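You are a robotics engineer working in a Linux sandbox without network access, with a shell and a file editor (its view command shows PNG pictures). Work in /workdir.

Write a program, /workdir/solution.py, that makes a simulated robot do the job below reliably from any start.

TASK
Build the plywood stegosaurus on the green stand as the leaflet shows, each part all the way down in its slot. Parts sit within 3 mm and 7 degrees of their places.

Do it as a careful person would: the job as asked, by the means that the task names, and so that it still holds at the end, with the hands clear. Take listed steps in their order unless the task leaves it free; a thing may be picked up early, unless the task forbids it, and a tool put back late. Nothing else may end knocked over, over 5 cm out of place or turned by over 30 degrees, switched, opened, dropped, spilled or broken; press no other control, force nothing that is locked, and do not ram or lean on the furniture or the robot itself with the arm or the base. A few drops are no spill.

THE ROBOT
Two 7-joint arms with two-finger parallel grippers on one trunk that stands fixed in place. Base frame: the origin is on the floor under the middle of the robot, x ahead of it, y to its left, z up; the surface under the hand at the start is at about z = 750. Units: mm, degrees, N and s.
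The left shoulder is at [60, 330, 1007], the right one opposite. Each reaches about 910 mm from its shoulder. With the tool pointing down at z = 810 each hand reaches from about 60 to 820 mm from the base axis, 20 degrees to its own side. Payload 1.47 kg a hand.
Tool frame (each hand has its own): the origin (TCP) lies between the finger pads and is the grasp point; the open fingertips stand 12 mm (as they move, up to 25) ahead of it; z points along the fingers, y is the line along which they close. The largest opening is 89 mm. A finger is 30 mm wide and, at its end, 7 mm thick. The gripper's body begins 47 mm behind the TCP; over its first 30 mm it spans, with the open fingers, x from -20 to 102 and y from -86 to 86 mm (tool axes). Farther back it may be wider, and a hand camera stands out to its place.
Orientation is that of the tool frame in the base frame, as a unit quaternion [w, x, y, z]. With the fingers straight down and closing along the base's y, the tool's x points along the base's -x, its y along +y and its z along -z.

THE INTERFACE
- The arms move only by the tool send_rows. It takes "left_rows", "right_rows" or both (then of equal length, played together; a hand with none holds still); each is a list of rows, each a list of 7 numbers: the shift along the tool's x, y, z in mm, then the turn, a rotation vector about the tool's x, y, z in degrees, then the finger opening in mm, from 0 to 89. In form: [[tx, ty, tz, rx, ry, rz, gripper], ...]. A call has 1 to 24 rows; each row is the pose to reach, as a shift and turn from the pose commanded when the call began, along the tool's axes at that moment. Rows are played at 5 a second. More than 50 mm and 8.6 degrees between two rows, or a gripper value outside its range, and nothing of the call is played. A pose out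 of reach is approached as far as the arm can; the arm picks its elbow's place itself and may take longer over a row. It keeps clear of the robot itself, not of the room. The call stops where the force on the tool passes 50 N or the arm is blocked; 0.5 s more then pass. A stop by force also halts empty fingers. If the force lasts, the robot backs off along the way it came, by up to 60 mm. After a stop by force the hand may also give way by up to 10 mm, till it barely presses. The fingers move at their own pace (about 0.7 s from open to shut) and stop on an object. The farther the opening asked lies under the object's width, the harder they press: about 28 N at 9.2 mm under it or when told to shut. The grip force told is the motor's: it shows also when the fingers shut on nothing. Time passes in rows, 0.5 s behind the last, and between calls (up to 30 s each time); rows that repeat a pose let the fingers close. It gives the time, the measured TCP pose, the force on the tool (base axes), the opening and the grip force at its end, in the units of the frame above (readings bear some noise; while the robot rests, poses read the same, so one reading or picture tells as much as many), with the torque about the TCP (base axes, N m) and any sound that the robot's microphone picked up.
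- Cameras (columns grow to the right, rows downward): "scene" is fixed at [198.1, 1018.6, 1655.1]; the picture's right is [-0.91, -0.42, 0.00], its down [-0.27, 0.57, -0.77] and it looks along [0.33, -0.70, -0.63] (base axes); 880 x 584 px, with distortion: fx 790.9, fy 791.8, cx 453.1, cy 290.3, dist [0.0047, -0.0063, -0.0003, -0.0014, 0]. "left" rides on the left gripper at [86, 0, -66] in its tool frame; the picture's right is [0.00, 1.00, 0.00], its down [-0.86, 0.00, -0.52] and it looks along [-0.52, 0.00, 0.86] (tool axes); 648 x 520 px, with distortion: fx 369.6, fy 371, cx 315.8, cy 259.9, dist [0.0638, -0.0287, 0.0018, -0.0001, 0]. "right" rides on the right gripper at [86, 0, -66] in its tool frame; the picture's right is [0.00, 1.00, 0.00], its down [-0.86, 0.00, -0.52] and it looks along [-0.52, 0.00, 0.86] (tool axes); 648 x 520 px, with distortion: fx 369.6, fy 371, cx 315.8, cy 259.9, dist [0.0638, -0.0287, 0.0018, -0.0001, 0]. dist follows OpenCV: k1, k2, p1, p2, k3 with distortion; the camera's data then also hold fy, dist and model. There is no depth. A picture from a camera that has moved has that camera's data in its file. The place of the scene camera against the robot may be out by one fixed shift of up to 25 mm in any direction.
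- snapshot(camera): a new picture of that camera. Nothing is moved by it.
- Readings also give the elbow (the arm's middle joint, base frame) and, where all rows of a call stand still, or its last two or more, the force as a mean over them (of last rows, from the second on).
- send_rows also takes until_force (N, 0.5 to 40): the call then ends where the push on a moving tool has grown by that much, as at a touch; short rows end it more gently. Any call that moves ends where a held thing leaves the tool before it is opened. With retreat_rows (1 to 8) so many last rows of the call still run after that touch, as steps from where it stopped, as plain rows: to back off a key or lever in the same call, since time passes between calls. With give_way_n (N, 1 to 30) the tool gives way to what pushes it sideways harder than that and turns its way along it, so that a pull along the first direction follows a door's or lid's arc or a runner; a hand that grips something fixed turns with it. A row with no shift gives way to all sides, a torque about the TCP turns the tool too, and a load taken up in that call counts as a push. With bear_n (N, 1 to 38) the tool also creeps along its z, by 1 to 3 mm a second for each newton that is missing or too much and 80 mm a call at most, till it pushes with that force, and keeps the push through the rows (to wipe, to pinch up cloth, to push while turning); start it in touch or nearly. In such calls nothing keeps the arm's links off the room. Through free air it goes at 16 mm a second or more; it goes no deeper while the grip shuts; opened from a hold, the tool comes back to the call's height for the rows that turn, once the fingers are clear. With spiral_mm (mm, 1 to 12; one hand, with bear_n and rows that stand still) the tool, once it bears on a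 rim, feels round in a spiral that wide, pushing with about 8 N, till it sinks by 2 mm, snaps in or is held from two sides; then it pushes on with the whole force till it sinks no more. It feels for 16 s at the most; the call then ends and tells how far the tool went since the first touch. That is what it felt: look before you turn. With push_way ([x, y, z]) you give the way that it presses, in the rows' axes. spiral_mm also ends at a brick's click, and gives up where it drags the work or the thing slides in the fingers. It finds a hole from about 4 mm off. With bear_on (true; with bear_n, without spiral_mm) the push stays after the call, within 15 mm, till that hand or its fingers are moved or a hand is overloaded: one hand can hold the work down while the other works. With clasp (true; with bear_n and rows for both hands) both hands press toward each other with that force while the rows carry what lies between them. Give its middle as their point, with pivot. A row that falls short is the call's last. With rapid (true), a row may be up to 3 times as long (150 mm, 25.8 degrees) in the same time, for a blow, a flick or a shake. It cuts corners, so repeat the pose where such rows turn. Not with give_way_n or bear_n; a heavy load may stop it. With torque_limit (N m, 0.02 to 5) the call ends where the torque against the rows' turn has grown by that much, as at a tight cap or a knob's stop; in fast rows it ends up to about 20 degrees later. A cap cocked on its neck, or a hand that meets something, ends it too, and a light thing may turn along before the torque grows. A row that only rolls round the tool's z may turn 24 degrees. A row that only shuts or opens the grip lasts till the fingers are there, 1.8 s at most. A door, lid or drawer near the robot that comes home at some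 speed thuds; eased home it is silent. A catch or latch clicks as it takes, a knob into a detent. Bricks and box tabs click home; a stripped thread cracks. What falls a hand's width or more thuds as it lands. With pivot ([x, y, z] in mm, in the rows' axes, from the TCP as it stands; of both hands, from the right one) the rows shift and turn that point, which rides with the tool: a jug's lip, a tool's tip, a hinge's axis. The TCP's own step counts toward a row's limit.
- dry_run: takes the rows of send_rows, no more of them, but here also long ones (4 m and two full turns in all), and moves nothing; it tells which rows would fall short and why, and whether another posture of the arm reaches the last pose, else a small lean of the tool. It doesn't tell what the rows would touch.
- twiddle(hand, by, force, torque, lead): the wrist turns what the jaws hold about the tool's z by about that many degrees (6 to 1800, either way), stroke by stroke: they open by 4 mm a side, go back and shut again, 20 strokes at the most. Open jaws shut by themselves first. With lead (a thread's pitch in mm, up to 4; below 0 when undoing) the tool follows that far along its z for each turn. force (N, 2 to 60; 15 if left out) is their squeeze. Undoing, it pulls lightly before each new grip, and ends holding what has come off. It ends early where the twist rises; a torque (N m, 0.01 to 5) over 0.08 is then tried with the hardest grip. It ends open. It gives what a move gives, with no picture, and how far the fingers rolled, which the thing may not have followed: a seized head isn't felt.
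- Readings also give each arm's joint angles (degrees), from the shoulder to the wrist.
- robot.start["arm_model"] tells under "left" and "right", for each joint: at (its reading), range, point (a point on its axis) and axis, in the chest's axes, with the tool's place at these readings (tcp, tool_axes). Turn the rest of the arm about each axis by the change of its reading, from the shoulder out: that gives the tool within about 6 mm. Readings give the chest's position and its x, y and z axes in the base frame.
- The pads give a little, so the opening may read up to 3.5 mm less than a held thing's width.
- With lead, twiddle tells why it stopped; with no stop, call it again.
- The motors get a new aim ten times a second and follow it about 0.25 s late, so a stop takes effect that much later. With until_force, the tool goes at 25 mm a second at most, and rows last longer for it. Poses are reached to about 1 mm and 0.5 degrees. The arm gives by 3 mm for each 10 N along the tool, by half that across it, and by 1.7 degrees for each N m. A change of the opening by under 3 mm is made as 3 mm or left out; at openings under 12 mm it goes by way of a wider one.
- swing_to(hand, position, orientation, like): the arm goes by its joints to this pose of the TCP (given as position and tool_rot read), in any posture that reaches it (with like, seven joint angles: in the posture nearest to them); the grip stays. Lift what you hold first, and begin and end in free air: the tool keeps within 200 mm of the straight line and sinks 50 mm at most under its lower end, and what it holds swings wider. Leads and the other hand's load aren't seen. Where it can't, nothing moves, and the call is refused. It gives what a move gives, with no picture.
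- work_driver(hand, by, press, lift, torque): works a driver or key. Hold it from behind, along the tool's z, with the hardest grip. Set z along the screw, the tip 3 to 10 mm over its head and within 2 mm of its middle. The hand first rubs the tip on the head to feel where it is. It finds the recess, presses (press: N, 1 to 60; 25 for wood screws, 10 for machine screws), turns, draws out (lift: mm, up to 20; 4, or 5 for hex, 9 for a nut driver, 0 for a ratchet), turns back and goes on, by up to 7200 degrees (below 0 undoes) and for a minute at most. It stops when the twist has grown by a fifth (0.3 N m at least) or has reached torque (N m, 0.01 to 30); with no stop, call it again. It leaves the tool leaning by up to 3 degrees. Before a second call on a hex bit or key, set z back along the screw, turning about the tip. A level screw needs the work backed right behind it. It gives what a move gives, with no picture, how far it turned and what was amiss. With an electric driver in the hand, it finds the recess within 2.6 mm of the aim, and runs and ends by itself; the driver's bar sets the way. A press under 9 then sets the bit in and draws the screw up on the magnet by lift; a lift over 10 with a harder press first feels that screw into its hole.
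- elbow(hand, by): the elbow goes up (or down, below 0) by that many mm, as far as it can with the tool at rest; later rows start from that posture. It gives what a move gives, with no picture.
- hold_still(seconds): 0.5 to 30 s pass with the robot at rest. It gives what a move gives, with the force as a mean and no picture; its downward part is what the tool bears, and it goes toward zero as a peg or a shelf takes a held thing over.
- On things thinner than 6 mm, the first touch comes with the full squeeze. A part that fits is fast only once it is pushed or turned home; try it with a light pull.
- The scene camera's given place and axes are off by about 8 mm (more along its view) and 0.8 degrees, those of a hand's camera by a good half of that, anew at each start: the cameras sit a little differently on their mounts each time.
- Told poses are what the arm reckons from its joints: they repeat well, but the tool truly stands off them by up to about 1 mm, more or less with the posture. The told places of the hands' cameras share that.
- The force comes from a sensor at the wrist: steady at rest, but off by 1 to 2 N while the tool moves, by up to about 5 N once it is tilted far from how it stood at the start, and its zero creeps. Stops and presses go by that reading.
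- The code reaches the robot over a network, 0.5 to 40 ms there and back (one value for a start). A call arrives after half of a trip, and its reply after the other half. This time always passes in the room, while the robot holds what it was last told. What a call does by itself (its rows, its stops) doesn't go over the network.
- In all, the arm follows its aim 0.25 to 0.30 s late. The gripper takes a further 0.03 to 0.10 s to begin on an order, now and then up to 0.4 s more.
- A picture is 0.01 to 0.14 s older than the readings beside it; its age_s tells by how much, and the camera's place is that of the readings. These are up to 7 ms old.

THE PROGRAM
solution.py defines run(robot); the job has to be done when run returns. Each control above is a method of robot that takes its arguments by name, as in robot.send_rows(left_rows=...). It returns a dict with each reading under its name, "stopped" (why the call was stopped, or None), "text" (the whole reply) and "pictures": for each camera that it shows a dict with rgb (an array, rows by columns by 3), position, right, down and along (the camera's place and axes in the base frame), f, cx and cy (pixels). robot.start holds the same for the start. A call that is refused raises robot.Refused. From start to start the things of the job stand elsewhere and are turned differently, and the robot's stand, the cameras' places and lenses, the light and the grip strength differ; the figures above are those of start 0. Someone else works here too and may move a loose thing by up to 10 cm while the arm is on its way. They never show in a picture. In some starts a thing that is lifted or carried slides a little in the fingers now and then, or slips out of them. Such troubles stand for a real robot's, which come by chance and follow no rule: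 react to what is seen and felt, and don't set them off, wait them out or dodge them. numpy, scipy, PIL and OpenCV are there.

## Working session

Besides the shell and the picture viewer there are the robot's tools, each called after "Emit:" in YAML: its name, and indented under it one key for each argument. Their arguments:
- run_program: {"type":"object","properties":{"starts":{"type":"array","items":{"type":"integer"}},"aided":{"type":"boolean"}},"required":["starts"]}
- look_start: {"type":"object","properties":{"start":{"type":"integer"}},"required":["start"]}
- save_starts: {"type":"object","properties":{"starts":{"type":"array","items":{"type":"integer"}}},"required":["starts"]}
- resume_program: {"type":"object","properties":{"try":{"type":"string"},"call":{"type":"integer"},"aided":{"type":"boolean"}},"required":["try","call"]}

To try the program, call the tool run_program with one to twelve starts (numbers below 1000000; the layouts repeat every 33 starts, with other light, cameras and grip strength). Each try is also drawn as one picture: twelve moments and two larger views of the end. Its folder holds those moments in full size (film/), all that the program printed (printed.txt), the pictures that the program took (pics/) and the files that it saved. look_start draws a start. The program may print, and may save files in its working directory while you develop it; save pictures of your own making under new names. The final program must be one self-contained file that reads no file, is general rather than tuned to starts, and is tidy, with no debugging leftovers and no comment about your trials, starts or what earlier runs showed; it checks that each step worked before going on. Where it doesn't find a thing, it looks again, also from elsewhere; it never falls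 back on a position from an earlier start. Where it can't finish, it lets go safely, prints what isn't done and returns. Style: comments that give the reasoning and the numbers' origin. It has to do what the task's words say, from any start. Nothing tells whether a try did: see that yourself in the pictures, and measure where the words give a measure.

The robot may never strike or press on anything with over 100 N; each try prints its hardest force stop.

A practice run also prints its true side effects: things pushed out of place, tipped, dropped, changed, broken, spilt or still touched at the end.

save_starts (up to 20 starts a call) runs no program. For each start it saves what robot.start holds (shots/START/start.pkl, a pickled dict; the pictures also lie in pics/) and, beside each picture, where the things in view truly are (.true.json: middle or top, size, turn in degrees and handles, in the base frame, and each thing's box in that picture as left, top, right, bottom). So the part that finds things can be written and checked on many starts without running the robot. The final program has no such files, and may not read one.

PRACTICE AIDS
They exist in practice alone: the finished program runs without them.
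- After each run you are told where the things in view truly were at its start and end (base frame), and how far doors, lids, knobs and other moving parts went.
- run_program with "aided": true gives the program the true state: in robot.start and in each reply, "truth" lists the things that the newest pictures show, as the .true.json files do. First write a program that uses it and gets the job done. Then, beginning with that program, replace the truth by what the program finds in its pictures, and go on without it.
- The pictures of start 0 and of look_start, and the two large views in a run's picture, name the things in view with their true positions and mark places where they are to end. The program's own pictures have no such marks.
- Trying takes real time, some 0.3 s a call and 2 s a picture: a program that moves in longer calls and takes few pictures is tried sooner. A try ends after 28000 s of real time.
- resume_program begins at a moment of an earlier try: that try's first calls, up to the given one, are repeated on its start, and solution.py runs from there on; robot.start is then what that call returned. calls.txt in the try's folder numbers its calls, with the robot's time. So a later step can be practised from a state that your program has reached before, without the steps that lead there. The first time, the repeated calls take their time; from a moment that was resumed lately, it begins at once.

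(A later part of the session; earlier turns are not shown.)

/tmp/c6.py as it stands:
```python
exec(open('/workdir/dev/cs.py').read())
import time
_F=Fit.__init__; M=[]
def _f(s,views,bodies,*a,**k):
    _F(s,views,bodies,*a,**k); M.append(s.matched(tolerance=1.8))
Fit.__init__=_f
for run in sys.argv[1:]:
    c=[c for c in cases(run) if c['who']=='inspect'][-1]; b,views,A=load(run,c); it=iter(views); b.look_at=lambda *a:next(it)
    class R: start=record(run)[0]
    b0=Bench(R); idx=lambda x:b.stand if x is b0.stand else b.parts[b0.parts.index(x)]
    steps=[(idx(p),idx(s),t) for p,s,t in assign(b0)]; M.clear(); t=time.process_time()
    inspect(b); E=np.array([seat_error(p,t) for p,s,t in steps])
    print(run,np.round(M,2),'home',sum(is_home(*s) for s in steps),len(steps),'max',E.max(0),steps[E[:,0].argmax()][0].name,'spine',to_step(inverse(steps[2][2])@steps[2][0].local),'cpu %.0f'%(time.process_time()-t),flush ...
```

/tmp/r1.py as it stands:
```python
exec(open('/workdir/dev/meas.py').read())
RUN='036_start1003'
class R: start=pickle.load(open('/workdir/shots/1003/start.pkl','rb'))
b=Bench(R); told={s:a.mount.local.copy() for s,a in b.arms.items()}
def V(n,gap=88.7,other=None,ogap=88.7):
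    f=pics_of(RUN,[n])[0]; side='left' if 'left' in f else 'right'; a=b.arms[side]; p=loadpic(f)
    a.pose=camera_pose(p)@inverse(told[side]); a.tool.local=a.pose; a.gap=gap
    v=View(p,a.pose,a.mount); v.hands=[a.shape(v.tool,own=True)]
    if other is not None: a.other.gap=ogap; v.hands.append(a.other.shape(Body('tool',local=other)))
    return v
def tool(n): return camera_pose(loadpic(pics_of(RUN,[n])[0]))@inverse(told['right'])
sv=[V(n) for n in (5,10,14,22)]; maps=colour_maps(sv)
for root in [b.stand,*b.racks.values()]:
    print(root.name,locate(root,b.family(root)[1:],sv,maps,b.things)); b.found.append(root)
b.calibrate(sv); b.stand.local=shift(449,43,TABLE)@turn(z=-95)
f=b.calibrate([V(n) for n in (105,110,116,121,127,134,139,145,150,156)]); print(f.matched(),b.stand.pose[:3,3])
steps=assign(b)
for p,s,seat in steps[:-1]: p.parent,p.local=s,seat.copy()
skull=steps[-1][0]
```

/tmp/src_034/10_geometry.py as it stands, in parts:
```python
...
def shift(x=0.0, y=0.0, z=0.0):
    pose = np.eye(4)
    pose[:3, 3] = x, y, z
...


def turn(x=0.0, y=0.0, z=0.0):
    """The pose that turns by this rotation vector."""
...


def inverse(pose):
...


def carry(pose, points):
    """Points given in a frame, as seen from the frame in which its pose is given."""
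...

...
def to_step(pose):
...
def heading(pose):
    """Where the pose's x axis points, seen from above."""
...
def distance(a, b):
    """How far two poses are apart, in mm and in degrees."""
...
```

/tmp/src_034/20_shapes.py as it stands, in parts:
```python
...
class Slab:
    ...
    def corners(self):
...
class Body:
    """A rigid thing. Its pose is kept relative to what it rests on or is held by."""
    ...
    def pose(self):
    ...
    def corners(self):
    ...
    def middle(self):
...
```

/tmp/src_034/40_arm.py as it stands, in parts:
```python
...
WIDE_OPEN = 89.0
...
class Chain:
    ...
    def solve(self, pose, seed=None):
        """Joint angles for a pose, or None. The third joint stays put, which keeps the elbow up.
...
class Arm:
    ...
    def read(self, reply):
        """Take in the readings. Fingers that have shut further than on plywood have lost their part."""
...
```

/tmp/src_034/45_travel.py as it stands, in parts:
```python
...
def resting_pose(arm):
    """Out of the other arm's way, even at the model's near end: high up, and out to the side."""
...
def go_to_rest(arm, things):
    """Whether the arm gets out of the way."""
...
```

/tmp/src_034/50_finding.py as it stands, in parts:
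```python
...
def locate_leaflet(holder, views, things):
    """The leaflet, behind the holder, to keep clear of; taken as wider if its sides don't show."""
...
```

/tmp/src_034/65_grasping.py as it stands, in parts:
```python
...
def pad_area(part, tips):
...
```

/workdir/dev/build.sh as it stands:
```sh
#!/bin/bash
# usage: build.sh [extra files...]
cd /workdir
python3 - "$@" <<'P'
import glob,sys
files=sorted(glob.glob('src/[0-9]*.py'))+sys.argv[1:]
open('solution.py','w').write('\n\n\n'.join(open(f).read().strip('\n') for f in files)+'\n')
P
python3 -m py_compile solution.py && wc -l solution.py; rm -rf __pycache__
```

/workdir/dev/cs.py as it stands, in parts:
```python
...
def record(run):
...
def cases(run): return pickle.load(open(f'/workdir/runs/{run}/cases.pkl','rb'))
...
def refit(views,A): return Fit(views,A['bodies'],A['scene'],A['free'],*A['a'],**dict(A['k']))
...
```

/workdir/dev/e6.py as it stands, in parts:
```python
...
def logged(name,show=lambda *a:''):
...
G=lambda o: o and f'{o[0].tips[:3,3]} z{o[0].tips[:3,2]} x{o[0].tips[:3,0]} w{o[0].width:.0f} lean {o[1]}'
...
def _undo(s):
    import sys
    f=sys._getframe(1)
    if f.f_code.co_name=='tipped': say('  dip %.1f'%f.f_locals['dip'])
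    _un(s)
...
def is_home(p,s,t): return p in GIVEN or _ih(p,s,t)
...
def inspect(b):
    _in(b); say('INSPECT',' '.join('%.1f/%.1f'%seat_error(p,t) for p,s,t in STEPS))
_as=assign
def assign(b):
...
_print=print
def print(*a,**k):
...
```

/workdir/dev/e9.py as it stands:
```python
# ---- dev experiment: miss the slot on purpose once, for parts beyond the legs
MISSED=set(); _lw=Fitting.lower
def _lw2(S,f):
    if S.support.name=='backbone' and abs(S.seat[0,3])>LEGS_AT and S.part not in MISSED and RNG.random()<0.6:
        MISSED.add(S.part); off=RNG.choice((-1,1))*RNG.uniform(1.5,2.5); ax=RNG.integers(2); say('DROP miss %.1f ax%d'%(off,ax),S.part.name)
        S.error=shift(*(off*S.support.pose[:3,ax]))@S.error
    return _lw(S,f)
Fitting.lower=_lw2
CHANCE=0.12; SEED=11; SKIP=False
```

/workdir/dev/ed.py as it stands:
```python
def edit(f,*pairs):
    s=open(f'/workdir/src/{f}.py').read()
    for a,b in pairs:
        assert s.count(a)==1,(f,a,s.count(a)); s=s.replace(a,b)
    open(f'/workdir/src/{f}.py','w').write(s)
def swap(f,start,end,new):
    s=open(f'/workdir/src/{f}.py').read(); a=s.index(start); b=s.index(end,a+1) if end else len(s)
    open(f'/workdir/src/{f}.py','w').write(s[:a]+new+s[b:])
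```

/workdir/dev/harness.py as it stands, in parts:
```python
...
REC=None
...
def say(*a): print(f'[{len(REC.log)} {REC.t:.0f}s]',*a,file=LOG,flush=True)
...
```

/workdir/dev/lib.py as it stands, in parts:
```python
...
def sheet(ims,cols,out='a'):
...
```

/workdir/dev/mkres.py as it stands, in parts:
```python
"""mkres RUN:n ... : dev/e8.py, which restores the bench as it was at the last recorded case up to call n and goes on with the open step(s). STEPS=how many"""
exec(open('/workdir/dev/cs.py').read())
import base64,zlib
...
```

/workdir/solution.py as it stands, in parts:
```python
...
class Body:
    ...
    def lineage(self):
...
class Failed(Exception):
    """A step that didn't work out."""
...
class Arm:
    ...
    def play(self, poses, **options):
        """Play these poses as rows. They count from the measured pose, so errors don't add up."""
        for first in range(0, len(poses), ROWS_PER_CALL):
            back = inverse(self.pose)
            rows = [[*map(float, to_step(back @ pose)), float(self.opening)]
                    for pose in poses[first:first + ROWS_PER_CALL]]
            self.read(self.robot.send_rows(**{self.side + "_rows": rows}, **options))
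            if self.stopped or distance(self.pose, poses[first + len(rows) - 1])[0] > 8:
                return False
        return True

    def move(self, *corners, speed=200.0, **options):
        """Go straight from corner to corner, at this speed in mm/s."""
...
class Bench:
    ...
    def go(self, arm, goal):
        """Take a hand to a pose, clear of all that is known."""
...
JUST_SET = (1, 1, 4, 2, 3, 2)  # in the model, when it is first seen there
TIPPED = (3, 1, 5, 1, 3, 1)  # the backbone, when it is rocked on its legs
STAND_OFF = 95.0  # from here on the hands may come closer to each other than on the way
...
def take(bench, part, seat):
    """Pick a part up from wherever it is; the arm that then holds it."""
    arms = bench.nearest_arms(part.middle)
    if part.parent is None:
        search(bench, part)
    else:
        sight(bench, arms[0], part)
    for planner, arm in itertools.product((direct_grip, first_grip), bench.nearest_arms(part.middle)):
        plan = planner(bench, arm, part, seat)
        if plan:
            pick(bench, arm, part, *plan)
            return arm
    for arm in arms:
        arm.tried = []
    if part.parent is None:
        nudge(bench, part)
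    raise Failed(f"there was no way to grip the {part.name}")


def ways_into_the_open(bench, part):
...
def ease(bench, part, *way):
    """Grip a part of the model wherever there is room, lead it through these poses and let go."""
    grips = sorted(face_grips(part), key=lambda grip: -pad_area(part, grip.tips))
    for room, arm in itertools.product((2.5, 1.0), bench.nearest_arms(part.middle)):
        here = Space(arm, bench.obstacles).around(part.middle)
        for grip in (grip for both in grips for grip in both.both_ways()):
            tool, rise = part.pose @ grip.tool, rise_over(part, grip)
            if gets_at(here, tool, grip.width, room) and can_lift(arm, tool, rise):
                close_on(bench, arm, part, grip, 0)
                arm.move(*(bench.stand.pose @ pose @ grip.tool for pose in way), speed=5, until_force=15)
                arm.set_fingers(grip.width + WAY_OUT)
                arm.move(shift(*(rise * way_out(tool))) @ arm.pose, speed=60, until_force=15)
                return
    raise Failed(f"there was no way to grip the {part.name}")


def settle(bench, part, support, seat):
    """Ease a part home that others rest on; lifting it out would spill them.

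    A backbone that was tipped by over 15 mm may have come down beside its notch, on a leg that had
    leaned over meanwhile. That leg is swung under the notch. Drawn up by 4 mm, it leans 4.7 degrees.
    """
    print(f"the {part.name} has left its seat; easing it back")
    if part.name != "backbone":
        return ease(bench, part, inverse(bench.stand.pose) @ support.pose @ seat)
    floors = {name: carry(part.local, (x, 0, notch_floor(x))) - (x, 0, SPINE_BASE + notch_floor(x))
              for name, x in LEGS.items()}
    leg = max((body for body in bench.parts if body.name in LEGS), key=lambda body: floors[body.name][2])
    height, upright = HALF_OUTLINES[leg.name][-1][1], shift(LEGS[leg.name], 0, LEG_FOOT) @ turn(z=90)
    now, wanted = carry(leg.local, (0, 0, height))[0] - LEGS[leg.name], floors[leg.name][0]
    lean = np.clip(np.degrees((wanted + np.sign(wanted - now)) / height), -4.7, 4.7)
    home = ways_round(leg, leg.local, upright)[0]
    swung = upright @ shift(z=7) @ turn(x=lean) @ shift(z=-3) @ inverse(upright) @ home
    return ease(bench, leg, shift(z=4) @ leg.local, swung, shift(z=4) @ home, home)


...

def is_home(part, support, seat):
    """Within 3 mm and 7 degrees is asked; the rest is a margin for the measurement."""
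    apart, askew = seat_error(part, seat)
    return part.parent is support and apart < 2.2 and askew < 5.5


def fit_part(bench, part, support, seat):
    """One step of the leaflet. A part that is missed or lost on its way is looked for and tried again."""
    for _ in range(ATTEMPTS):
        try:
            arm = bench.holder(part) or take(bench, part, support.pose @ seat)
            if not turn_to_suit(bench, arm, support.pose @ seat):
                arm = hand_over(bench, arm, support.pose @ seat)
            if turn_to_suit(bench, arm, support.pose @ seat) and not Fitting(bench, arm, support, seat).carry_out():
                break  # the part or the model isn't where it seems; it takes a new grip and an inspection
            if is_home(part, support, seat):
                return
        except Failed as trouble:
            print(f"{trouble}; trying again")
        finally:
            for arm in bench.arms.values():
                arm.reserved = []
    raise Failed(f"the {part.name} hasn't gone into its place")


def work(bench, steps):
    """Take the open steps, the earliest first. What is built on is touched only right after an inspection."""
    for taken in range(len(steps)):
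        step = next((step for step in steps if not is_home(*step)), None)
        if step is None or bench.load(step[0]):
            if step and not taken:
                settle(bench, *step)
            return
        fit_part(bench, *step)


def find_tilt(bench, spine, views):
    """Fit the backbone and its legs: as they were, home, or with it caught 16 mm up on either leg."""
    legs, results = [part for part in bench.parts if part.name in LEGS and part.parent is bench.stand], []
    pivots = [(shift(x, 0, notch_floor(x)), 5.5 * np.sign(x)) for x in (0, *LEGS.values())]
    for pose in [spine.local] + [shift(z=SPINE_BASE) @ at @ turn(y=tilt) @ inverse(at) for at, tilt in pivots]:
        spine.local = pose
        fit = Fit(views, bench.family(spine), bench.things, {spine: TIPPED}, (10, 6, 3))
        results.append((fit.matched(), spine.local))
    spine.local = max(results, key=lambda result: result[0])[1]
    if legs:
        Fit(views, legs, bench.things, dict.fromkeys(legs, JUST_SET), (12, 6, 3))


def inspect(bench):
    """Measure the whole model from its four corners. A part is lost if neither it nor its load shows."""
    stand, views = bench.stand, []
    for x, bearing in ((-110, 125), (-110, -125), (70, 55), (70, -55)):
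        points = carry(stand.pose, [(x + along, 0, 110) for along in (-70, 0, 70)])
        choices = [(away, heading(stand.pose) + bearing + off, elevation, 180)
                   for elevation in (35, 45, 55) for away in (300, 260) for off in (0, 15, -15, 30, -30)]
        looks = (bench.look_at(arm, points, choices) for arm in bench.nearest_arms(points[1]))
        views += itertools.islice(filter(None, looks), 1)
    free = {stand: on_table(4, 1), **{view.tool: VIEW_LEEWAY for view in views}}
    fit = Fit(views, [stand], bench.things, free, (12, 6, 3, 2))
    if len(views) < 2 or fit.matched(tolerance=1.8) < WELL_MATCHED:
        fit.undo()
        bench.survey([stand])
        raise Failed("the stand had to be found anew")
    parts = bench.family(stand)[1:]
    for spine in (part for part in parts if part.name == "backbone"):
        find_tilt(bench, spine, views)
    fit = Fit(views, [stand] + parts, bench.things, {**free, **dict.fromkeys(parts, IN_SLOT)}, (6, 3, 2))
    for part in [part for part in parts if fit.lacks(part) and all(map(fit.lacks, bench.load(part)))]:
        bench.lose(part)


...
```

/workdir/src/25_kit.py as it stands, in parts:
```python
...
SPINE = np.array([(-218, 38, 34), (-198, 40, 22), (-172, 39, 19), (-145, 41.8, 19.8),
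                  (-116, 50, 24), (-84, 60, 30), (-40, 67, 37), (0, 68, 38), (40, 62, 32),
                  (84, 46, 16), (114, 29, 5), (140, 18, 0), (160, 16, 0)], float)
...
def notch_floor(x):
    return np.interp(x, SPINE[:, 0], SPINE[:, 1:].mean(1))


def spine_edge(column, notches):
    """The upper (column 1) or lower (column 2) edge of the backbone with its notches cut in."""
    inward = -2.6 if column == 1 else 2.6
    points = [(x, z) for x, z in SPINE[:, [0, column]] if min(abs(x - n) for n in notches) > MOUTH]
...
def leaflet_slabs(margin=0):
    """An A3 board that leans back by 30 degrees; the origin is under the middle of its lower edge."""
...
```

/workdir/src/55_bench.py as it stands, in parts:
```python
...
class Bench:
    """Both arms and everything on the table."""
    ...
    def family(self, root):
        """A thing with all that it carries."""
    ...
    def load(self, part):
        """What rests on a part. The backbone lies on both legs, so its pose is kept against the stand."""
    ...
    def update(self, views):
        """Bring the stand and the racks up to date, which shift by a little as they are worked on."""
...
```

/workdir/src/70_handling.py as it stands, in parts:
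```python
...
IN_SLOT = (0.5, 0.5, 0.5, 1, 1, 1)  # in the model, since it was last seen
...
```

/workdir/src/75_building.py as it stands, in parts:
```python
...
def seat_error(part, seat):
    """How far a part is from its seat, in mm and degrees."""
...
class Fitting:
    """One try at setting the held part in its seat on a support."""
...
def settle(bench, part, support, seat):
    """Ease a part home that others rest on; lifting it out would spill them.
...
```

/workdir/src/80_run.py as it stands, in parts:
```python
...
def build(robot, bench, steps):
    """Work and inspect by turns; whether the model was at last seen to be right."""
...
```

```bash
cd /workdir && export OMP_NUM_THREADS=1; cat > /tmp/e4.py <<'E'
exec(open('/workdir/dev/ed.py').read())
edit('25_kit',("""    return np.interp(x, SPINE[:, 0], SPINE[:, 1:].mean(1))
""","""    return np.interp(x, SPINE[:, 0], SPINE[:, 1:].mean(1))


def notch_mouth(x):
    return np.interp(x, SPINE[:, 0], SPINE[:, 2])
"""))
E
python3 /tmp/e4.py
sed -i "s/say('  dip %.1f'%f.f_locals\['dip'\])/say('  tilt %.2f'%f.f_locals['tilt']) if abs(f.f_locals['tilt'])>0.35 else None/" dev/e6.py
cat > /tmp/mk10.py <<'E'
exec(open('/tmp/r1.py').read())
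import base64,zlib
vs=[V(n) for n in (1037,1042,1047,1052,1057)]; b.update(vs)
b.leaflet=locate_leaflet(b.racks['holder'],sv,b.things)
start=dict(R.start,pictures={k:dict(v,rgb=None) for k,v in R.start['pictures'].items()}); start.pop('truth',None)
D=dict(start=start,roots=[x.local for x in [b.stand,*b.racks.values()]],mounts={s:a.mount.local for s,a in b.arms.items()},leaflet=(b.leaflet.local.copy(),b.leaflet.corners[:,0].max()-210))
open('/workdir/dev/e10.py','w').write(f'''

import base64,zlib
D=pickle.loads(zlib.decompress(base64.b64decode({base64.b64encode(zlib.compress(pickle.dumps(D)))!r})))
logged('settle'); logged('ease',lambda o,b,p,*w: p.name); logged('close_on',lambda o,b,a,p,g,l: f'{{a.side}} {{p.name}} {{G((g,l))}} gap {{a.gap}}')
def main(robot):
    global LOUD
    LOUD=True; now=robot.start; robot.start=D['start']; b=Bench(robot); robot.start=dict(D['start'],**{{k:v for k,v in now.items() if k!='pictures'}})
    steps=assign(b); b.leaflet=Body('leaflet',leaflet_slabs(D['leaflet'][1]),local=D['leaflet'][0]); b.found=[b.stand,*b.racks.values()]
    for x,l in zip(b.found,D['roots']): x.local=l
    for p,s,seat in steps: p.parent,p.local=s,seat.copy()
    for n,a in b.arms.items():
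        a.read(now); a.mount.local=D['mounts'][n]; a.opening=WIDE_OPEN if a.gap>85 else a.gap
    inspect(b)
    _print(build(robot,b,steps),[(s[0].name) for s in steps if not is_home(*s)])
    for arm in b.arms.values(): go_to_rest(arm,b.obstacles)
''')
E
python3 /tmp/mk10.py && dev/build.sh dev/harness.py dev/dump.py dev/e6.py dev/e10.py
cat > /tmp/c8.py <<'E'
src=open('/tmp/c7.py').read().split('sheet(')[0]; exec(src)
for a in b.arms.values(): a.joints=a.chain.solve(resting_pose(a)); a.pose=resting_pose(a); a.tool.local=a.pose
import time
class Stop(Exception): pass
def co(bench,arm,part,grip,lean): print('   ',arm.side,part.name,'tips',grip.tips[:3,3],'z',grip.tips[:3,2],'area',pad_area(part,grip.tips)); raise Stop
G_=settle.__globals__; G_['close_on']=co
for p,s,t in steps[:-1]:
    c=time.process_time()
    try:
        if p.name=='backbone' or b.load(p): settle(b,p,s,t)
    except Stop: pass
    except Failed as e: print(e)
    print('      cpu %.1f'%(time.process_time()-c)) if b.load(p) else None
E
python3 /tmp/c8.py | tail -20
```

```text
stand True
bone rack True
plate rack True
holder True
0.906819847995449 [449.87  44.14 750.  ]
2786 solution.py
small plate True [-0.01  0.02  0.22  0.04 -0.13 -0.7 ] 0.81
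small plate True [ 0.12  0.1   0.18 -0.01  0.09  0.67] 0.87
the hind leg has left its seat; easing it back
    left hind leg tips [-20.83   0.    36.38] z [ 0.87  0.   -0.5 ] area 296
      cpu 0.4
the foreleg has left its seat; easing it back
    right foreleg tips [20.58  0.   22.2 ] z [-0.71  0.   -0.71] area 160
      cpu 1.7
the backbone has left its seat; easing it back
    left hind leg tips [-20.83   0.    36.38] z [ 0.87  0.   -0.5 ] area 296
      cpu 0.4
the long rib has left its seat; easing it back
    left long rib tips [-26.87   0.    35.42] z [ 0.87  0.   -0.5 ] area 128
      cpu 0.5
the short rib has left its seat; easing it back
there was no way to grip the short rib
      cpu 1.6
the short rib has left its seat; easing it back
there was no way to grip the short rib
      cpu 1.6
```

Emit:
resume_program:
  try: "036_start1003"
  call: 1231

```text
start 1003: the program ran to its end; ended at 1829 s after 50 calls; force stops 0; side effects: none; picture: runs/038_start1003/film.png
truly, at the start (base frame, mm): model stand middle [487.0, 70.0, 760.0], turned -173.0 degrees; hind leg frame middle [698.0, 473.0, 815.0], turned 1.0 degrees; foreleg frame middle [700.0, 393.0, 808.0], turned 1.0 degrees; short rib middle [517.0, 349.0, 787.0], turned 1.0 degrees; small back plate middle [592.0, -253.0, 779.0], turned -85.0 degrees; small back plate middle [648.0, -329.0, 779.0], turned -85.0 degrees; plain rib middle [606.0, 471.0, 790.0], turned 1.0 degrees; long rib middle [699.0, 433.0, 796.0], turned 1.0 degrees; large back plate middle [599.0, -333.0, 784.0], turned -85.0 degrees; large back plate middle [692.0, -245.0, 784.0], turned -85.0 degrees; plain rib middle [701.0, 353.0, 790.0], turned 1.0 degrees; short rib middle [607.0,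 431.0, 787.0], turned 1.0 degrees; small back plate middle [642.0, -249.0, 779.0], turned -85.0 degrees; small back plate middle [698.0, -325.0, 779.0], turned -85.0 degrees; wide bone ring middle [516.0, 389.0, 777.0], turned 1.0 degrees; wide bone ring middle [609.0, 351.0, 777.0], turned 1.0 degrees
truly, at the end (base frame, mm): model stand middle [449.0, 43.0, 760.0], turned -95.0 degrees; hind leg frame middle [456.0, 127.0, 817.0], turned -5.0 degrees; foreleg frame middle [442.0, -41.0, 810.0], turned -5.0 degrees; short rib middle [445.0, -12.0, 851.0], turned -4.0 degrees; small back plate middle [440.0, 100.0, 886.0], turned -101.0 degrees; small back plate middle [468.0, 98.0, 886.0], turned -95.0 degrees; plain rib middle [452.0, 71.0, 856.0], turned -5.0 degrees; long rib middle [450.0, 43.0, 853.0], turned -5.0 degrees; large back plate middle [436.0, 44.0, 894.0], turned -95.0 degrees; large back plate middle [463.0, 42.0, 894.0], turned -95.0 degrees; plain rib middle [447.0, 15.0, 853.0], turned -5.0 degrees; short rib middle [454.0, 99.0, 859.0], turned -6.0 degrees; small back plate middle [431.0, -11.0, 878.0], turned -94.0 degrees; small back plate middle [459.0, -13.0, 878.0], turned -94.0 degrees; wide bone ring middle [459.0, 159.0, 849.0], turned -5.0 degrees; wide bone ring middle [440.0, -71.0, 829.0], turned -5.0 degrees
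the backbone has left its seat; easing it back
True []
real 128 cpu 23
```

```bash
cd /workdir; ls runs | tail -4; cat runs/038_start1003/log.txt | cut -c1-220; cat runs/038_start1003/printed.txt
```

```text
036_start1010
036_start1011
036_start1012
038_start1003
[17 1747s]     fit find_tilt 4 backbone [ 2.11  0.22  8.18  0.1   5.27 -0.05] m 0.78 n336
[17 1747s]     fit find_tilt 4 backbone [ 2.11  0.22  8.18  0.1   5.27 -0.05] m 0.78 n336
[17 1747s]     fit find_tilt 4 backbone [-0.07  0.38  0.78  0.53  7.27  0.16] m 0.08 n316
[17 1747s]     fit find_tilt 4 backbone [ 4.67  0.21  0.44  0.09 -0.23 -0.05] m 0.79 n337
[17 1747s]     fit find_tilt 4 hind leg [ 0.12  0.03 -0.16  1.62 -0.26 -0.03] m 0.90 n216
[17 1747s]     fit inspect 4 skull [-0.02  0.06  0.24  0.05  3.03 -0.02] m 0.94 n157
[17 1747s] INSPECT 0.2/1.7 0.3/2.9 8.3/5.2 0.2/0.2 0.4/0.3 0.1/0.1 0.8/1.5 0.6/0.9 0.5/0.3 0.1/0.2 0.1/0.1 0.3/0.1 0.3/0.1 0.2/0.2 0.3/0.1 0.3/0.5 0.3/0.3 0.2/0.3 0.2/0.6 0.3/3.0
[21 1765s]     fit check 1 stand [ 0.31 -1.55 -0.   -0.   -0.   -0.18] m 0.72 n141
[25 1774s]   close_on left hind leg [-20.83   0.    36.38] z[ 0.87  0.   -0.5 ] x[0.5  0.   0.87] w5 lean 0 gap 4.8 cpu 1.1
[28 1786s]   ease hind leg cpu 1.5
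[28 1786s]   settle  cpu 1.5
[46 1809s]     fit find_tilt 4 backbone [-2.18 -0.25 -7.26  0.   -4.71  0.17] m 0.25 n223
[46 1809s]     fit find_tilt 4 backbone [-0.5   0.13 -0.17  0.1   0.02 -0.01] m 0.79 n228
[46 1809s]     fit find_tilt 4 backbone [-5.21  0.13 -7.96  0.1   5.52 -0.02] m 0.79 n228
[46 1809s]     fit find_tilt 4 backbone [ 2.86  0.12 -8.12  0.1  -5.47 -0.  ] m 0.75 n224
[46 1809s]     fit find_tilt 4 hind leg [-0.03 -0.07  0.1  -1.78  0.08 -0.16] m 0.89 n204
[46 1809s]     fit inspect 4 skull [-0.21  0.02  0.13 -0.08  0.61  0.05] m 0.92 n128
[46 1809s] INSPECT 0.2/0.2 0.5/0.3 0.5/0.1 0.3/0.3 0.5/0.2 0.1/0.3 1.0/1.3 0.8/1.8 0.5/0.3 0.2/0.1 0.1/0.2 0.2/0.1 0.2/0.1 0.2/0.4 0.3/0.2 0.3/0.3 0.2/0.3 0.4/0.5 0.3/1.7 0.4/3.6
the backbone has left its seat; easing it back
True []
real 128 cpu 23
```

View /workdir/runs/038_start1003/film.png

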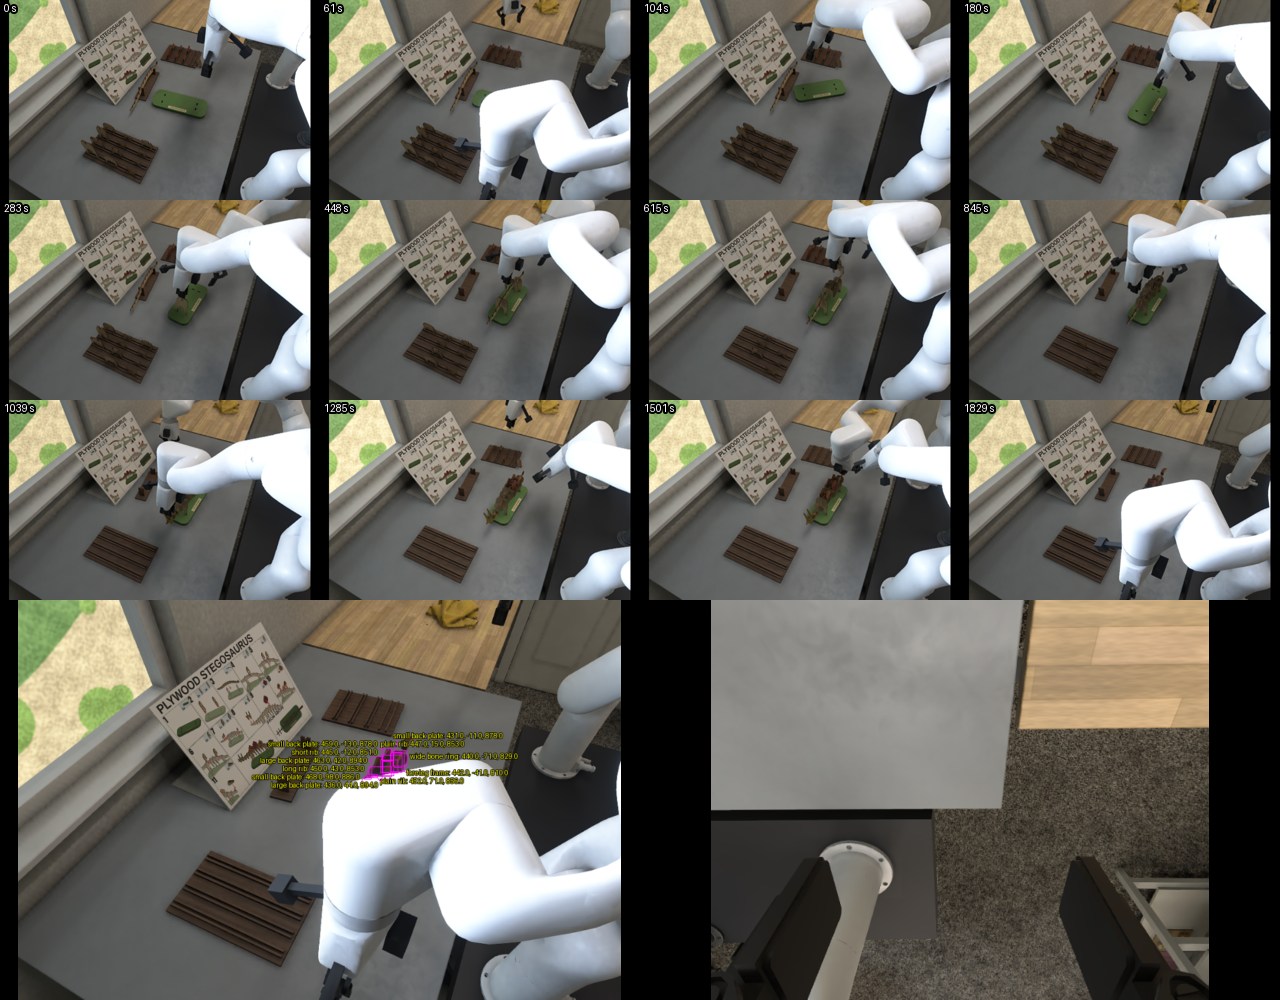

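```bash
cd /workdir && export OMP_NUM_THREADS=1; ls runs/038_start1003 runs/035_start990 | head -40; cat > /tmp/c9.py <<'E'
exec(open('/workdir/dev/cs.py').read())
run='038_start1003'
cs=[c for c in cases(run) if c['who']=='inspect']
for c in (cs[1],cs[-1]):
  for lee in (IN_SLOT,(.5,.5,.5,2,2,3),(1,1,1,3,3,5)):
    b,views,A=load(run,c); parts=b.family(b.stand)[1:]; A['free'].update(dict.fromkeys(parts,lee)); f=refit(views,A)
    class R: start=record(run)[0]
    b0=Bench(R); idx=lambda x:b.stand if x is b0.stand else b.parts[b0.parts.index(x)]
    steps=[(idx(p),idx(s),t) for p,s,t in assign(b0)]
    print(c['n'],lee,' '.join('%.1f'%to_step(inverse(t)@p.local)[5] for p,s,t in steps))
    print('     ',' '.join('%.1f/%.1f'%seat_error(p,t) for p,s,t in steps))
print([(p.name,p.middle.round(0).tolist(),round(heading(p.pose),1)) for p,s,t in steps[3:8]+steps[13:]],heading(b.stand.pose))
E
python3 /tmp/c9.py
```

```text
runs/035_start990:
calls.txt
film
film.png
pics
printed.txt
solution.py

runs/038_start1003:
calls.txt
cases.pkl
film
film.png
log.txt
pics
printed.txt
rec.pkl
solution.pyTraceback (most recent call last):
  File "/tmp/c9.py", line 6, in <module>
    b,views,A=load(run,c); parts=b.family(b.stand)[1:]; A['free'].update(dict.fromkeys(parts,lee)); f=refit(views,A)
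              ~~~~^^^^^^^
  File "<string>", line 18, in load
  File "/workdir/src/55_bench.py", line 20, in __init__
    self.arms = {side: Arm(robot, side) for side in ("left", "right")}
                       ~~~^^^^^^^^^^^^^
  File "/workdir/src/40_arm.py", line 123, in __init__
    self.mount = Body("mount", local=inverse(self.pose) @ camera_pose(start["pictures"][side]))
                                                                      ~~~~~~~~~~~~~~~~~^^^^^^
KeyError: 'left'
```

```bash
cd /workdir && export OMP_NUM_THREADS=1; sed -i "s|^run='038_start1003'|run='038_start1003'; record(run)[0].update(pickle.load(open('/workdir/shots/1003/start.pkl','rb')))|" /tmp/c9.py; python3 /tmp/c9.py
```

```text
17 (0.5, 0.5, 0.5, 1, 1, 1) -0.1 -0.0 -0.1 0.2 0.3 0.1 1.5 -0.9 -0.0 -0.1 0.1 0.1 0.0 -0.1 -0.0 -0.4 -0.2 -0.2 0.6 -0.0
      0.2/1.7 0.3/2.9 8.3/5.2 0.2/0.2 0.4/0.3 0.1/0.1 0.8/1.5 0.6/0.9 0.5/0.3 0.1/0.2 0.1/0.1 0.3/0.1 0.3/0.1 0.2/0.2 0.3/0.1 0.3/0.5 0.3/0.3 0.2/0.3 0.2/0.6 0.3/3.0
17 (0.5, 0.5, 0.5, 2, 2, 3) -0.1 -0.0 -0.1 0.2 0.3 0.1 1.8 -1.1 -0.0 -0.2 0.1 0.1 0.0 -0.2 -0.0 -0.9 -0.5 -0.2 1.2 -0.0
      0.2/1.7 0.3/3.0 8.3/5.2 0.3/0.3 0.3/0.3 0.1/0.2 0.8/1.8 0.6/1.1 0.5/0.4 0.1/0.4 0.1/0.3 0.3/0.1 0.3/0.2 0.2/0.3 0.3/0.1 0.3/1.0 0.2/0.6 0.2/0.3 0.2/1.2 0.3/3.8
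17 (1, 1, 1, 3, 3, 5) -0.1 -0.0 -0.1 0.2 0.3 0.1 1.8 -1.2 -0.0 -0.3 0.1 0.1 0.1 -0.2 -0.0 -1.0 -0.6 -0.2 1.4 -0.0
      0.2/1.7 0.4/3.0 8.3/5.3 0.3/0.2 0.5/0.3 0.1/0.2 1.0/1.8 0.8/1.2 0.6/0.2 0.1/0.4 0.2/0.3 0.5/0.2 0.5/0.1 0.3/0.4 0.4/0.2 0.3/1.0 0.2/0.6 0.3/0.2 0.2/1.4 0.5/3.9
46 (0.5, 0.5, 0.5, 1, 1, 1) -0.1 0.0 -0.0 0.2 -0.0 0.1 1.3 -1.7 0.0 -0.0 0.1 -0.0 0.1 0.3 0.0 -0.1 -0.2 0.5 -1.7 0.0
      0.2/0.2 0.5/0.3 0.5/0.1 0.3/0.3 0.5/0.2 0.1/0.3 1.0/1.3 0.8/1.8 0.5/0.3 0.2/0.1 0.1/0.2 0.2/0.1 0.2/0.1 0.2/0.4 0.3/0.2 0.3/0.3 0.2/0.3 0.4/0.5 0.3/1.7 0.4/3.6
46 (0.5, 0.5, 0.5, 2, 2, 3) -0.1 0.0 -0.0 0.1 -0.3 0.1 1.1 -1.3 0.0 0.1 0.2 -0.0 0.1 0.7 0.1 0.3 0.1 0.6 -4.5 0.0
      0.2/0.2 0.5/0.3 0.5/0.1 0.3/0.2 0.5/0.5 0.1/0.3 1.0/1.2 0.8/1.3 0.5/0.3 0.1/0.2 0.1/0.4 0.2/0.1 0.2/0.1 0.2/0.7 0.3/0.3 0.3/0.3 0.2/0.3 0.3/0.6 0.2/4.5 0.5/3.8
46 (1, 1, 1, 3, 3, 5) -0.1 0.0 -0.0 0.1 -0.4 0.0 1.1 -1.2 0.0 0.0 0.1 -0.0 0.1 0.7 0.1 0.3 0.1 0.4 -4.9 0.0
      0.2/0.2 0.5/0.3 0.6/0.1 0.4/0.3 0.6/0.4 0.2/0.2 1.1/1.1 0.9/1.2 0.5/0.3 0.2/0.2 0.2/0.4 0.2/0.1 0.2/0.1 0.3/0.7 0.3/0.4 0.3/0.4 0.2/0.3 0.3/0.5 0.3/4.9 0.6/3.9
[('long rib', [450.0, 44.0, 853.0], np.float64(-4.6)), ('plain rib', [447.0, 16.0, 853.0], np.float64(-5.1)), ('plain rib', [452.0, 72.0, 856.0], np.float64(-4.7)), ('short rib', [445.0, -12.0, 851.0], np.float64(-3.6)), ('short rib', [454.0, 100.0, 859.0], np.float64(-5.9)), ('large plate', [464.0, 43.0, 894.0], np.float64(86.0)), ('large plate', [436.0, 45.0, 894.0], np.float64(85.5)), ('small plate', [459.0, -13.0, 878.0], np.float64(86.7)), ('small plate', [431.0, -11.0, 878.0], np.float64(86.5)), ('small plate', [468.0, 99.0, 886.0], np.float64(84.5)), ('small plate', [441.0, 101.0, 886.0], np.float64(79.3)), ('skull', [437.0, -119.0, 846.0], np.float64(-94.7))] -94.68940679098553
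```

```bash
cd /workdir && export OMP_NUM_THREADS=1; cat > /tmp/c10.py <<'E'
exec(open('/workdir/dev/cs.py').read())
for run in sys.argv[1:]:
    c=[c for c in cases(run) if c['who']=='inspect'][-1]
    b,views,A=load(run,c); parts=b.family(b.stand)[1:]; A['free'].update(dict.fromkeys(parts,(1,1,1,3,3,5))); A['a']=((6,3,2),); f=refit(views,A)
    class R: start=record(run)[0]
    b0=Bench(R); idx=lambda x:b.stand if x is b0.stand else b.parts[b0.parts.index(x)]
    steps=[(idx(p),idx(s),t) for p,s,t in assign(b0)]; nom={b.stand:b.stand.pose}; E=[]
    for p,s,t in steps:
        nom[p]=nom[s]@t; mid=(p.corners.min(0)+p.corners.max(0))/2
        E.append([*seat_error(p,t),np.linalg.norm(carry(p.pose,mid)-carry(nom[p],mid)),*distance(nom[p],p.pose)])
    E=np.array(E); print(run,' | '.join('%.1f %-11s'%(E[:,k].max(),steps[E[:,k].argmax()][0].name) for k in range(5)),flush=True)
E
echo "rel mm | rel deg | abs middle mm | abs origin mm | abs deg"; (python3 /tmp/c10.py 032_start21 032_start25 032_start26 032_start27 032_start28 032_start29 032_start30 > /tmp/c6a.txt 2>&1 &) ; python3 /tmp/c10.py 032_start31 032_start32 034_start12 034_start22 034_start26 034_start3 034_start7; sleep 8; cat /tmp/c6a.txt
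```

```text
rel mm | rel deg | abs middle mm | abs origin mm | abs deg
032_start31 1.2 short rib   | 4.1 skull       | 1.1 small plate | 1.2 short rib   | 4.1 skull      
032_start32 1.3 short rib   | 3.8 skull       | 1.5 small plate | 1.4 small plate | 3.7 skull      
034_start12 1.1 short rib   | 2.0 skull       | 1.3 small plate | 1.4 short rib   | 2.0 skull      
034_start22 1.2 short rib   | 3.1 small plate | 1.4 small plate | 1.5 small plate | 2.7 large plate
034_start26 1.3 short rib   | 3.9 skull       | 1.3 short rib   | 1.3 short rib   | 3.9 skull      
034_start3 1.2 short rib   | 3.9 skull       | 1.7 skull       | 1.4 skull       | 4.0 skull      
034_start7 1.2 short rib   | 4.4 short rib   | 1.7 small plate | 1.7 small plate | 4.2 short rib  
032_start21 1.1 short rib   | 2.5 skull       | 1.4 small plate | 1.4 small plate | 2.6 small plate
032_start25 1.1 short rib   | 3.9 skull       | 1.2 small plate | 1.1 small plate | 3.9 skull      
032_start26 1.4 short rib   | 3.9 skull       | 1.4 short rib   | 1.4 short rib   | 3.9 skull      
032_start27 1.4 short rib   | 4.0 skull       | 1.2 small plate | 1.2 small plate | 4.0 skull      
032_start28 1.1 short rib   | 3.9 skull       | 1.3 small plate | 1.3 small plate | 4.0 skull      
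032_start29 1.1 short rib   | 4.0 skull       | 1.2 skull       | 1.1 small plate | 4.1 skull      
032_start30 1.2 short rib   | 0.8 narrow ring | 1.4 small plate | 1.4 small plate | 0.9 narrow ring
```

```bash
cd /workdir && export OMP_NUM_THREADS=1; cat > /tmp/e5.py <<'E'
exec(open('/workdir/dev/ed.py').read())
edit('70_handling',("TIPPED = (3, 1, 5, 1, 3, 1)","PLAY = (1, 1, 1, 3, 3, 5)  # in the model, by all the play that its slot has\nTIPPED = (3, 1, 5, 1, 3, 1)"))
edit('75_building',('''"""Grip a part of the model wherever there is room, lead it through these poses and let go."""''','''"""Grip a part of the model, lead it through these poses and let go; whether there was room to."""'''),
("""                return
    raise Failed(f"there was no way to grip the {part.name}")
""","""                return True
    return False
"""),
('''"""Ease a part home that others rest on; lifting it out would spill them.''','''"""Ease a part home that others rest on, as lifting it out would spill them; whether that could be tried.'''),
('''print(f"the {part.name} has left its seat; easing it back")''','''print(f"the {part.name} has left its seat")'''))
edit('80_run',("dict.fromkeys(parts, IN_SLOT)","dict.fromkeys(parts, PLAY)"))
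swap('80_run','def is_home(','def fit_part(','''def is_home(part, support, seat):
    """Within 3 mm and 7 degrees is asked; the rest is a margin for the measurement.

    The play of two joints may add up, so the turn is also taken against the stand, to which all is square.
    """
    apart, askew = seat_error(part, seat)
    built = inverse(part.lineage()[-1].pose) @ part.pose
    off_square = distance(turn(z=90 * round(heading(built) / 90)), built)[1]
    return part.parent is support and apart < 2.2 and max(askew, off_square) < 6.3


''')
swap('80_run','def work(','def find_tilt(','''def work(bench, steps):
    """Ease back what the last inspection found amiss, or else take the open steps in their order.

    A part that was home and is then seen to be disturbed calls for an inspection first.
    """
    amiss = [step for step in steps if not is_home(*step)]
    if any(settle(bench, *step) for step in amiss if bench.load(step[0])):
        return
    for step in [step for step in amiss if not bench.load(step[0])]:
        sound = [each for each in steps if is_home(*each)]
        fit_part(bench, *step)
        if not all(is_home(*each) for each in sound):
            return


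''')
E
python3 /tmp/e5.py && dev/build.sh && awk 'length>116' solution.py; sed -n '/^def distance/,/^$/p;/^def heading/,/^$/p' src/10_geometry.py; (python3 /tmp/c6.py 032_start21 032_start26 > /tmp/c6a.txt 2>&1 &); python3 /tmp/c6.py 034_start7 034_start22; cat /tmp/c6a.txt; python3 /tmp/c8.py | tail -38 | cut -c1-100
```

```text
2612 solution.py
def heading(pose):
    """Where the pose's x axis points, seen from above."""
    return np.degrees(np.arctan2(pose[1, 0], pose[0, 0]))

def distance(a, b):
    """How far two poses are apart, in mm and in degrees."""
    step = to_step(inverse(a) @ b)
    return np.linalg.norm(step[:3]), np.linalg.norm(step[3:])

034_start7 [0.87 0.89 0.89 0.9  0.89 0.92 0.9 ] home 20 20 max [1.21 4.36] short rib spine [-0.2   0.13 -0.11 -0.06  0.    0.21] cpu 12
034_start22 [0.87 0.9  0.91 0.9  0.91 0.93 0.9 ] home 20 20 max [1.21 3.06] short rib spine [ 0.13 -0.29 -0.03 -0.13  0.01 -0.18] cpu 11
032_start21 [0.9  0.87 0.87 0.87 0.87 0.9  0.89] home 20 20 max [1.07 2.53] short rib spine [ 0.14  0.4  -0.04 -0.07  0.   -0.11] cpu 12
032_start26 [0.85 0.87 0.87 0.87 0.87 0.93 0.88] home 20 20 max [1.42 3.94] short rib spine [ 0.42 -0.17 -0.07  0.07  0.03  0.14] cpu 11
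holder True
0.906819847995449 [449.87  44.14 750.  ]
[0.89 0.61 0.61 0.27 0.86 0.9  0.89]
hind leg True [ 0.15  0.01  0.01  1.72 -0.04 -0.06] 0.88
foreleg True [ 0.06  0.5  -0.05  3.21 -0.03 -0.08] 0.85
backbone False [ 1.77  0.16  7.81  0.03  5.32 -0.1 ] 0.67
long rib True [ 0.15 -0.27 -0.03  0.38 -0.06  0.22] 0.68
plain rib True [-0.05 -0.23  0.44 -0.12 -0.06  0.35] 0.70
plain rib True [-0.09 -0.03  0.05  0.   -0.01 -0.  ] 0.70
short rib True [ 0.01 -0.5   0.9   0.07  0.13  1.59] 0.75
short rib True [-0.08 -0.05  0.68  0.31  0.04 -1.29] 0.67
wide ring True [ 0.06 -0.56 -0.19  0.26  0.17 -0.01] 0.85
wide ring True [-0.02 -0.02 -0.01  0.03 -0.27 -0.42] 0.77
narrow ring True [-0.1   0.02  0.03  0.16 -0.11  0.08] 0.80
spike fork True [-0.1   0.07  0.1   0.01  0.04  0.08] 0.92
spike fork True [-0.1   0.    0.1  -0.02  0.14  0.05] 0.92
large plate True [ 0.06 -0.02  0.14  0.02  0.28 -0.33] 0.86
large plate True [-0.11 -0.19  0.09  0.04  0.28 -0.24] 0.87
small plate True [-0.03 -0.11  0.21  0.01  0.36 -0.93] 0.81
small plate True [-0.17  0.11  0.12 -0.38 -0.07 -0.18] 0.85
small plate True [ 0.25  0.09  0.2   0.1   0.12 -0.29] 0.81
small plate True [ 0.13  0.09  0.13 -0.03  0.15  1.69] 0.86
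the hind leg has left its seat
    left hind leg tips [-20.83   0.    36.38] z [ 0.87  0.   -0.5 ] area 296
      cpu 0.4
the foreleg has left its seat
    right foreleg tips [20.58  0.   22.2 ] z [-0.71  0.   -0.71] area 160
      cpu 1.8
the backbone has left its seat
    left hind leg tips [-20.83   0.    36.38] z [ 0.87  0.   -0.5 ] area 296
      cpu 0.4
the long rib has left its seat
    left long rib tips [-26.87   0.    35.42] z [ 0.87  0.   -0.5 ] area 128
      cpu 0.6
the short rib has left its seat
      cpu 2.0
the short rib has left its seat
      cpu 1.6
```

```bash
cd /workdir && cat > dev/e11.py <<'E'
# ---- dev experiment: one part misses its slot in all rounds of its first fitting
VICTIM={}; _lw3=Fitting.lower
def _lw4(S,f):
    if not VICTIM: VICTIM['name']=('skull','spike fork','small plate','plain rib','wide ring')[int(abs(REC.start['left_position'][0])*10)%5]; say('VICTIM',VICTIM['name'])
    if S.part.name==VICTIM['name'] and VICTIM.setdefault('fitting',S) is S:
        S.error=shift(*(4.0*S.support.pose[:3,0]))@S.error; say('DROP stuck',S.part.name)
    return _lw3(S,f)
Fitting.lower=_lw4
logged('settle',lambda o,b,p,*w: f'{p.name} {o}'); CHANCE=0.06
E
dev/build.sh dev/harness.py dev/dump.py dev/e6.py dev/e7.py dev/e9.py dev/e11.py; cp -r src /tmp/src_039; cat dev/sum.sh
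```

```text
2820 solution.py
#!/bin/bash
# sum.sh DIR... : troubles and recoveries
for r in "$@"; do echo "== $(basename $r)"; grep -E "${PAT:-TROUBLE|PECK|NOTHOME|dip|nudge|wriggle|hand_over|lay_down|search |first_grip.*z|Error|DROP}" $r/log.txt | grep -v "fit search\|FAILED\|dip -\?0" | sed 's/  */ /g; s/cpu.*//; s/; trying again//; s/ [0-9]*s\]/]/; s/search \([a-z ]*\)\[.*\] n/search \1n/; s/\(first_grip [a-z]*\).* w/\1 w/; s/ lean 0//; s/\.[0-9]*\([] ]\)/\1/g; s/TROUBLE the/!/' | cut -c1-90 | head -${N:-40} | tr '\n' ';'; echo; done
```

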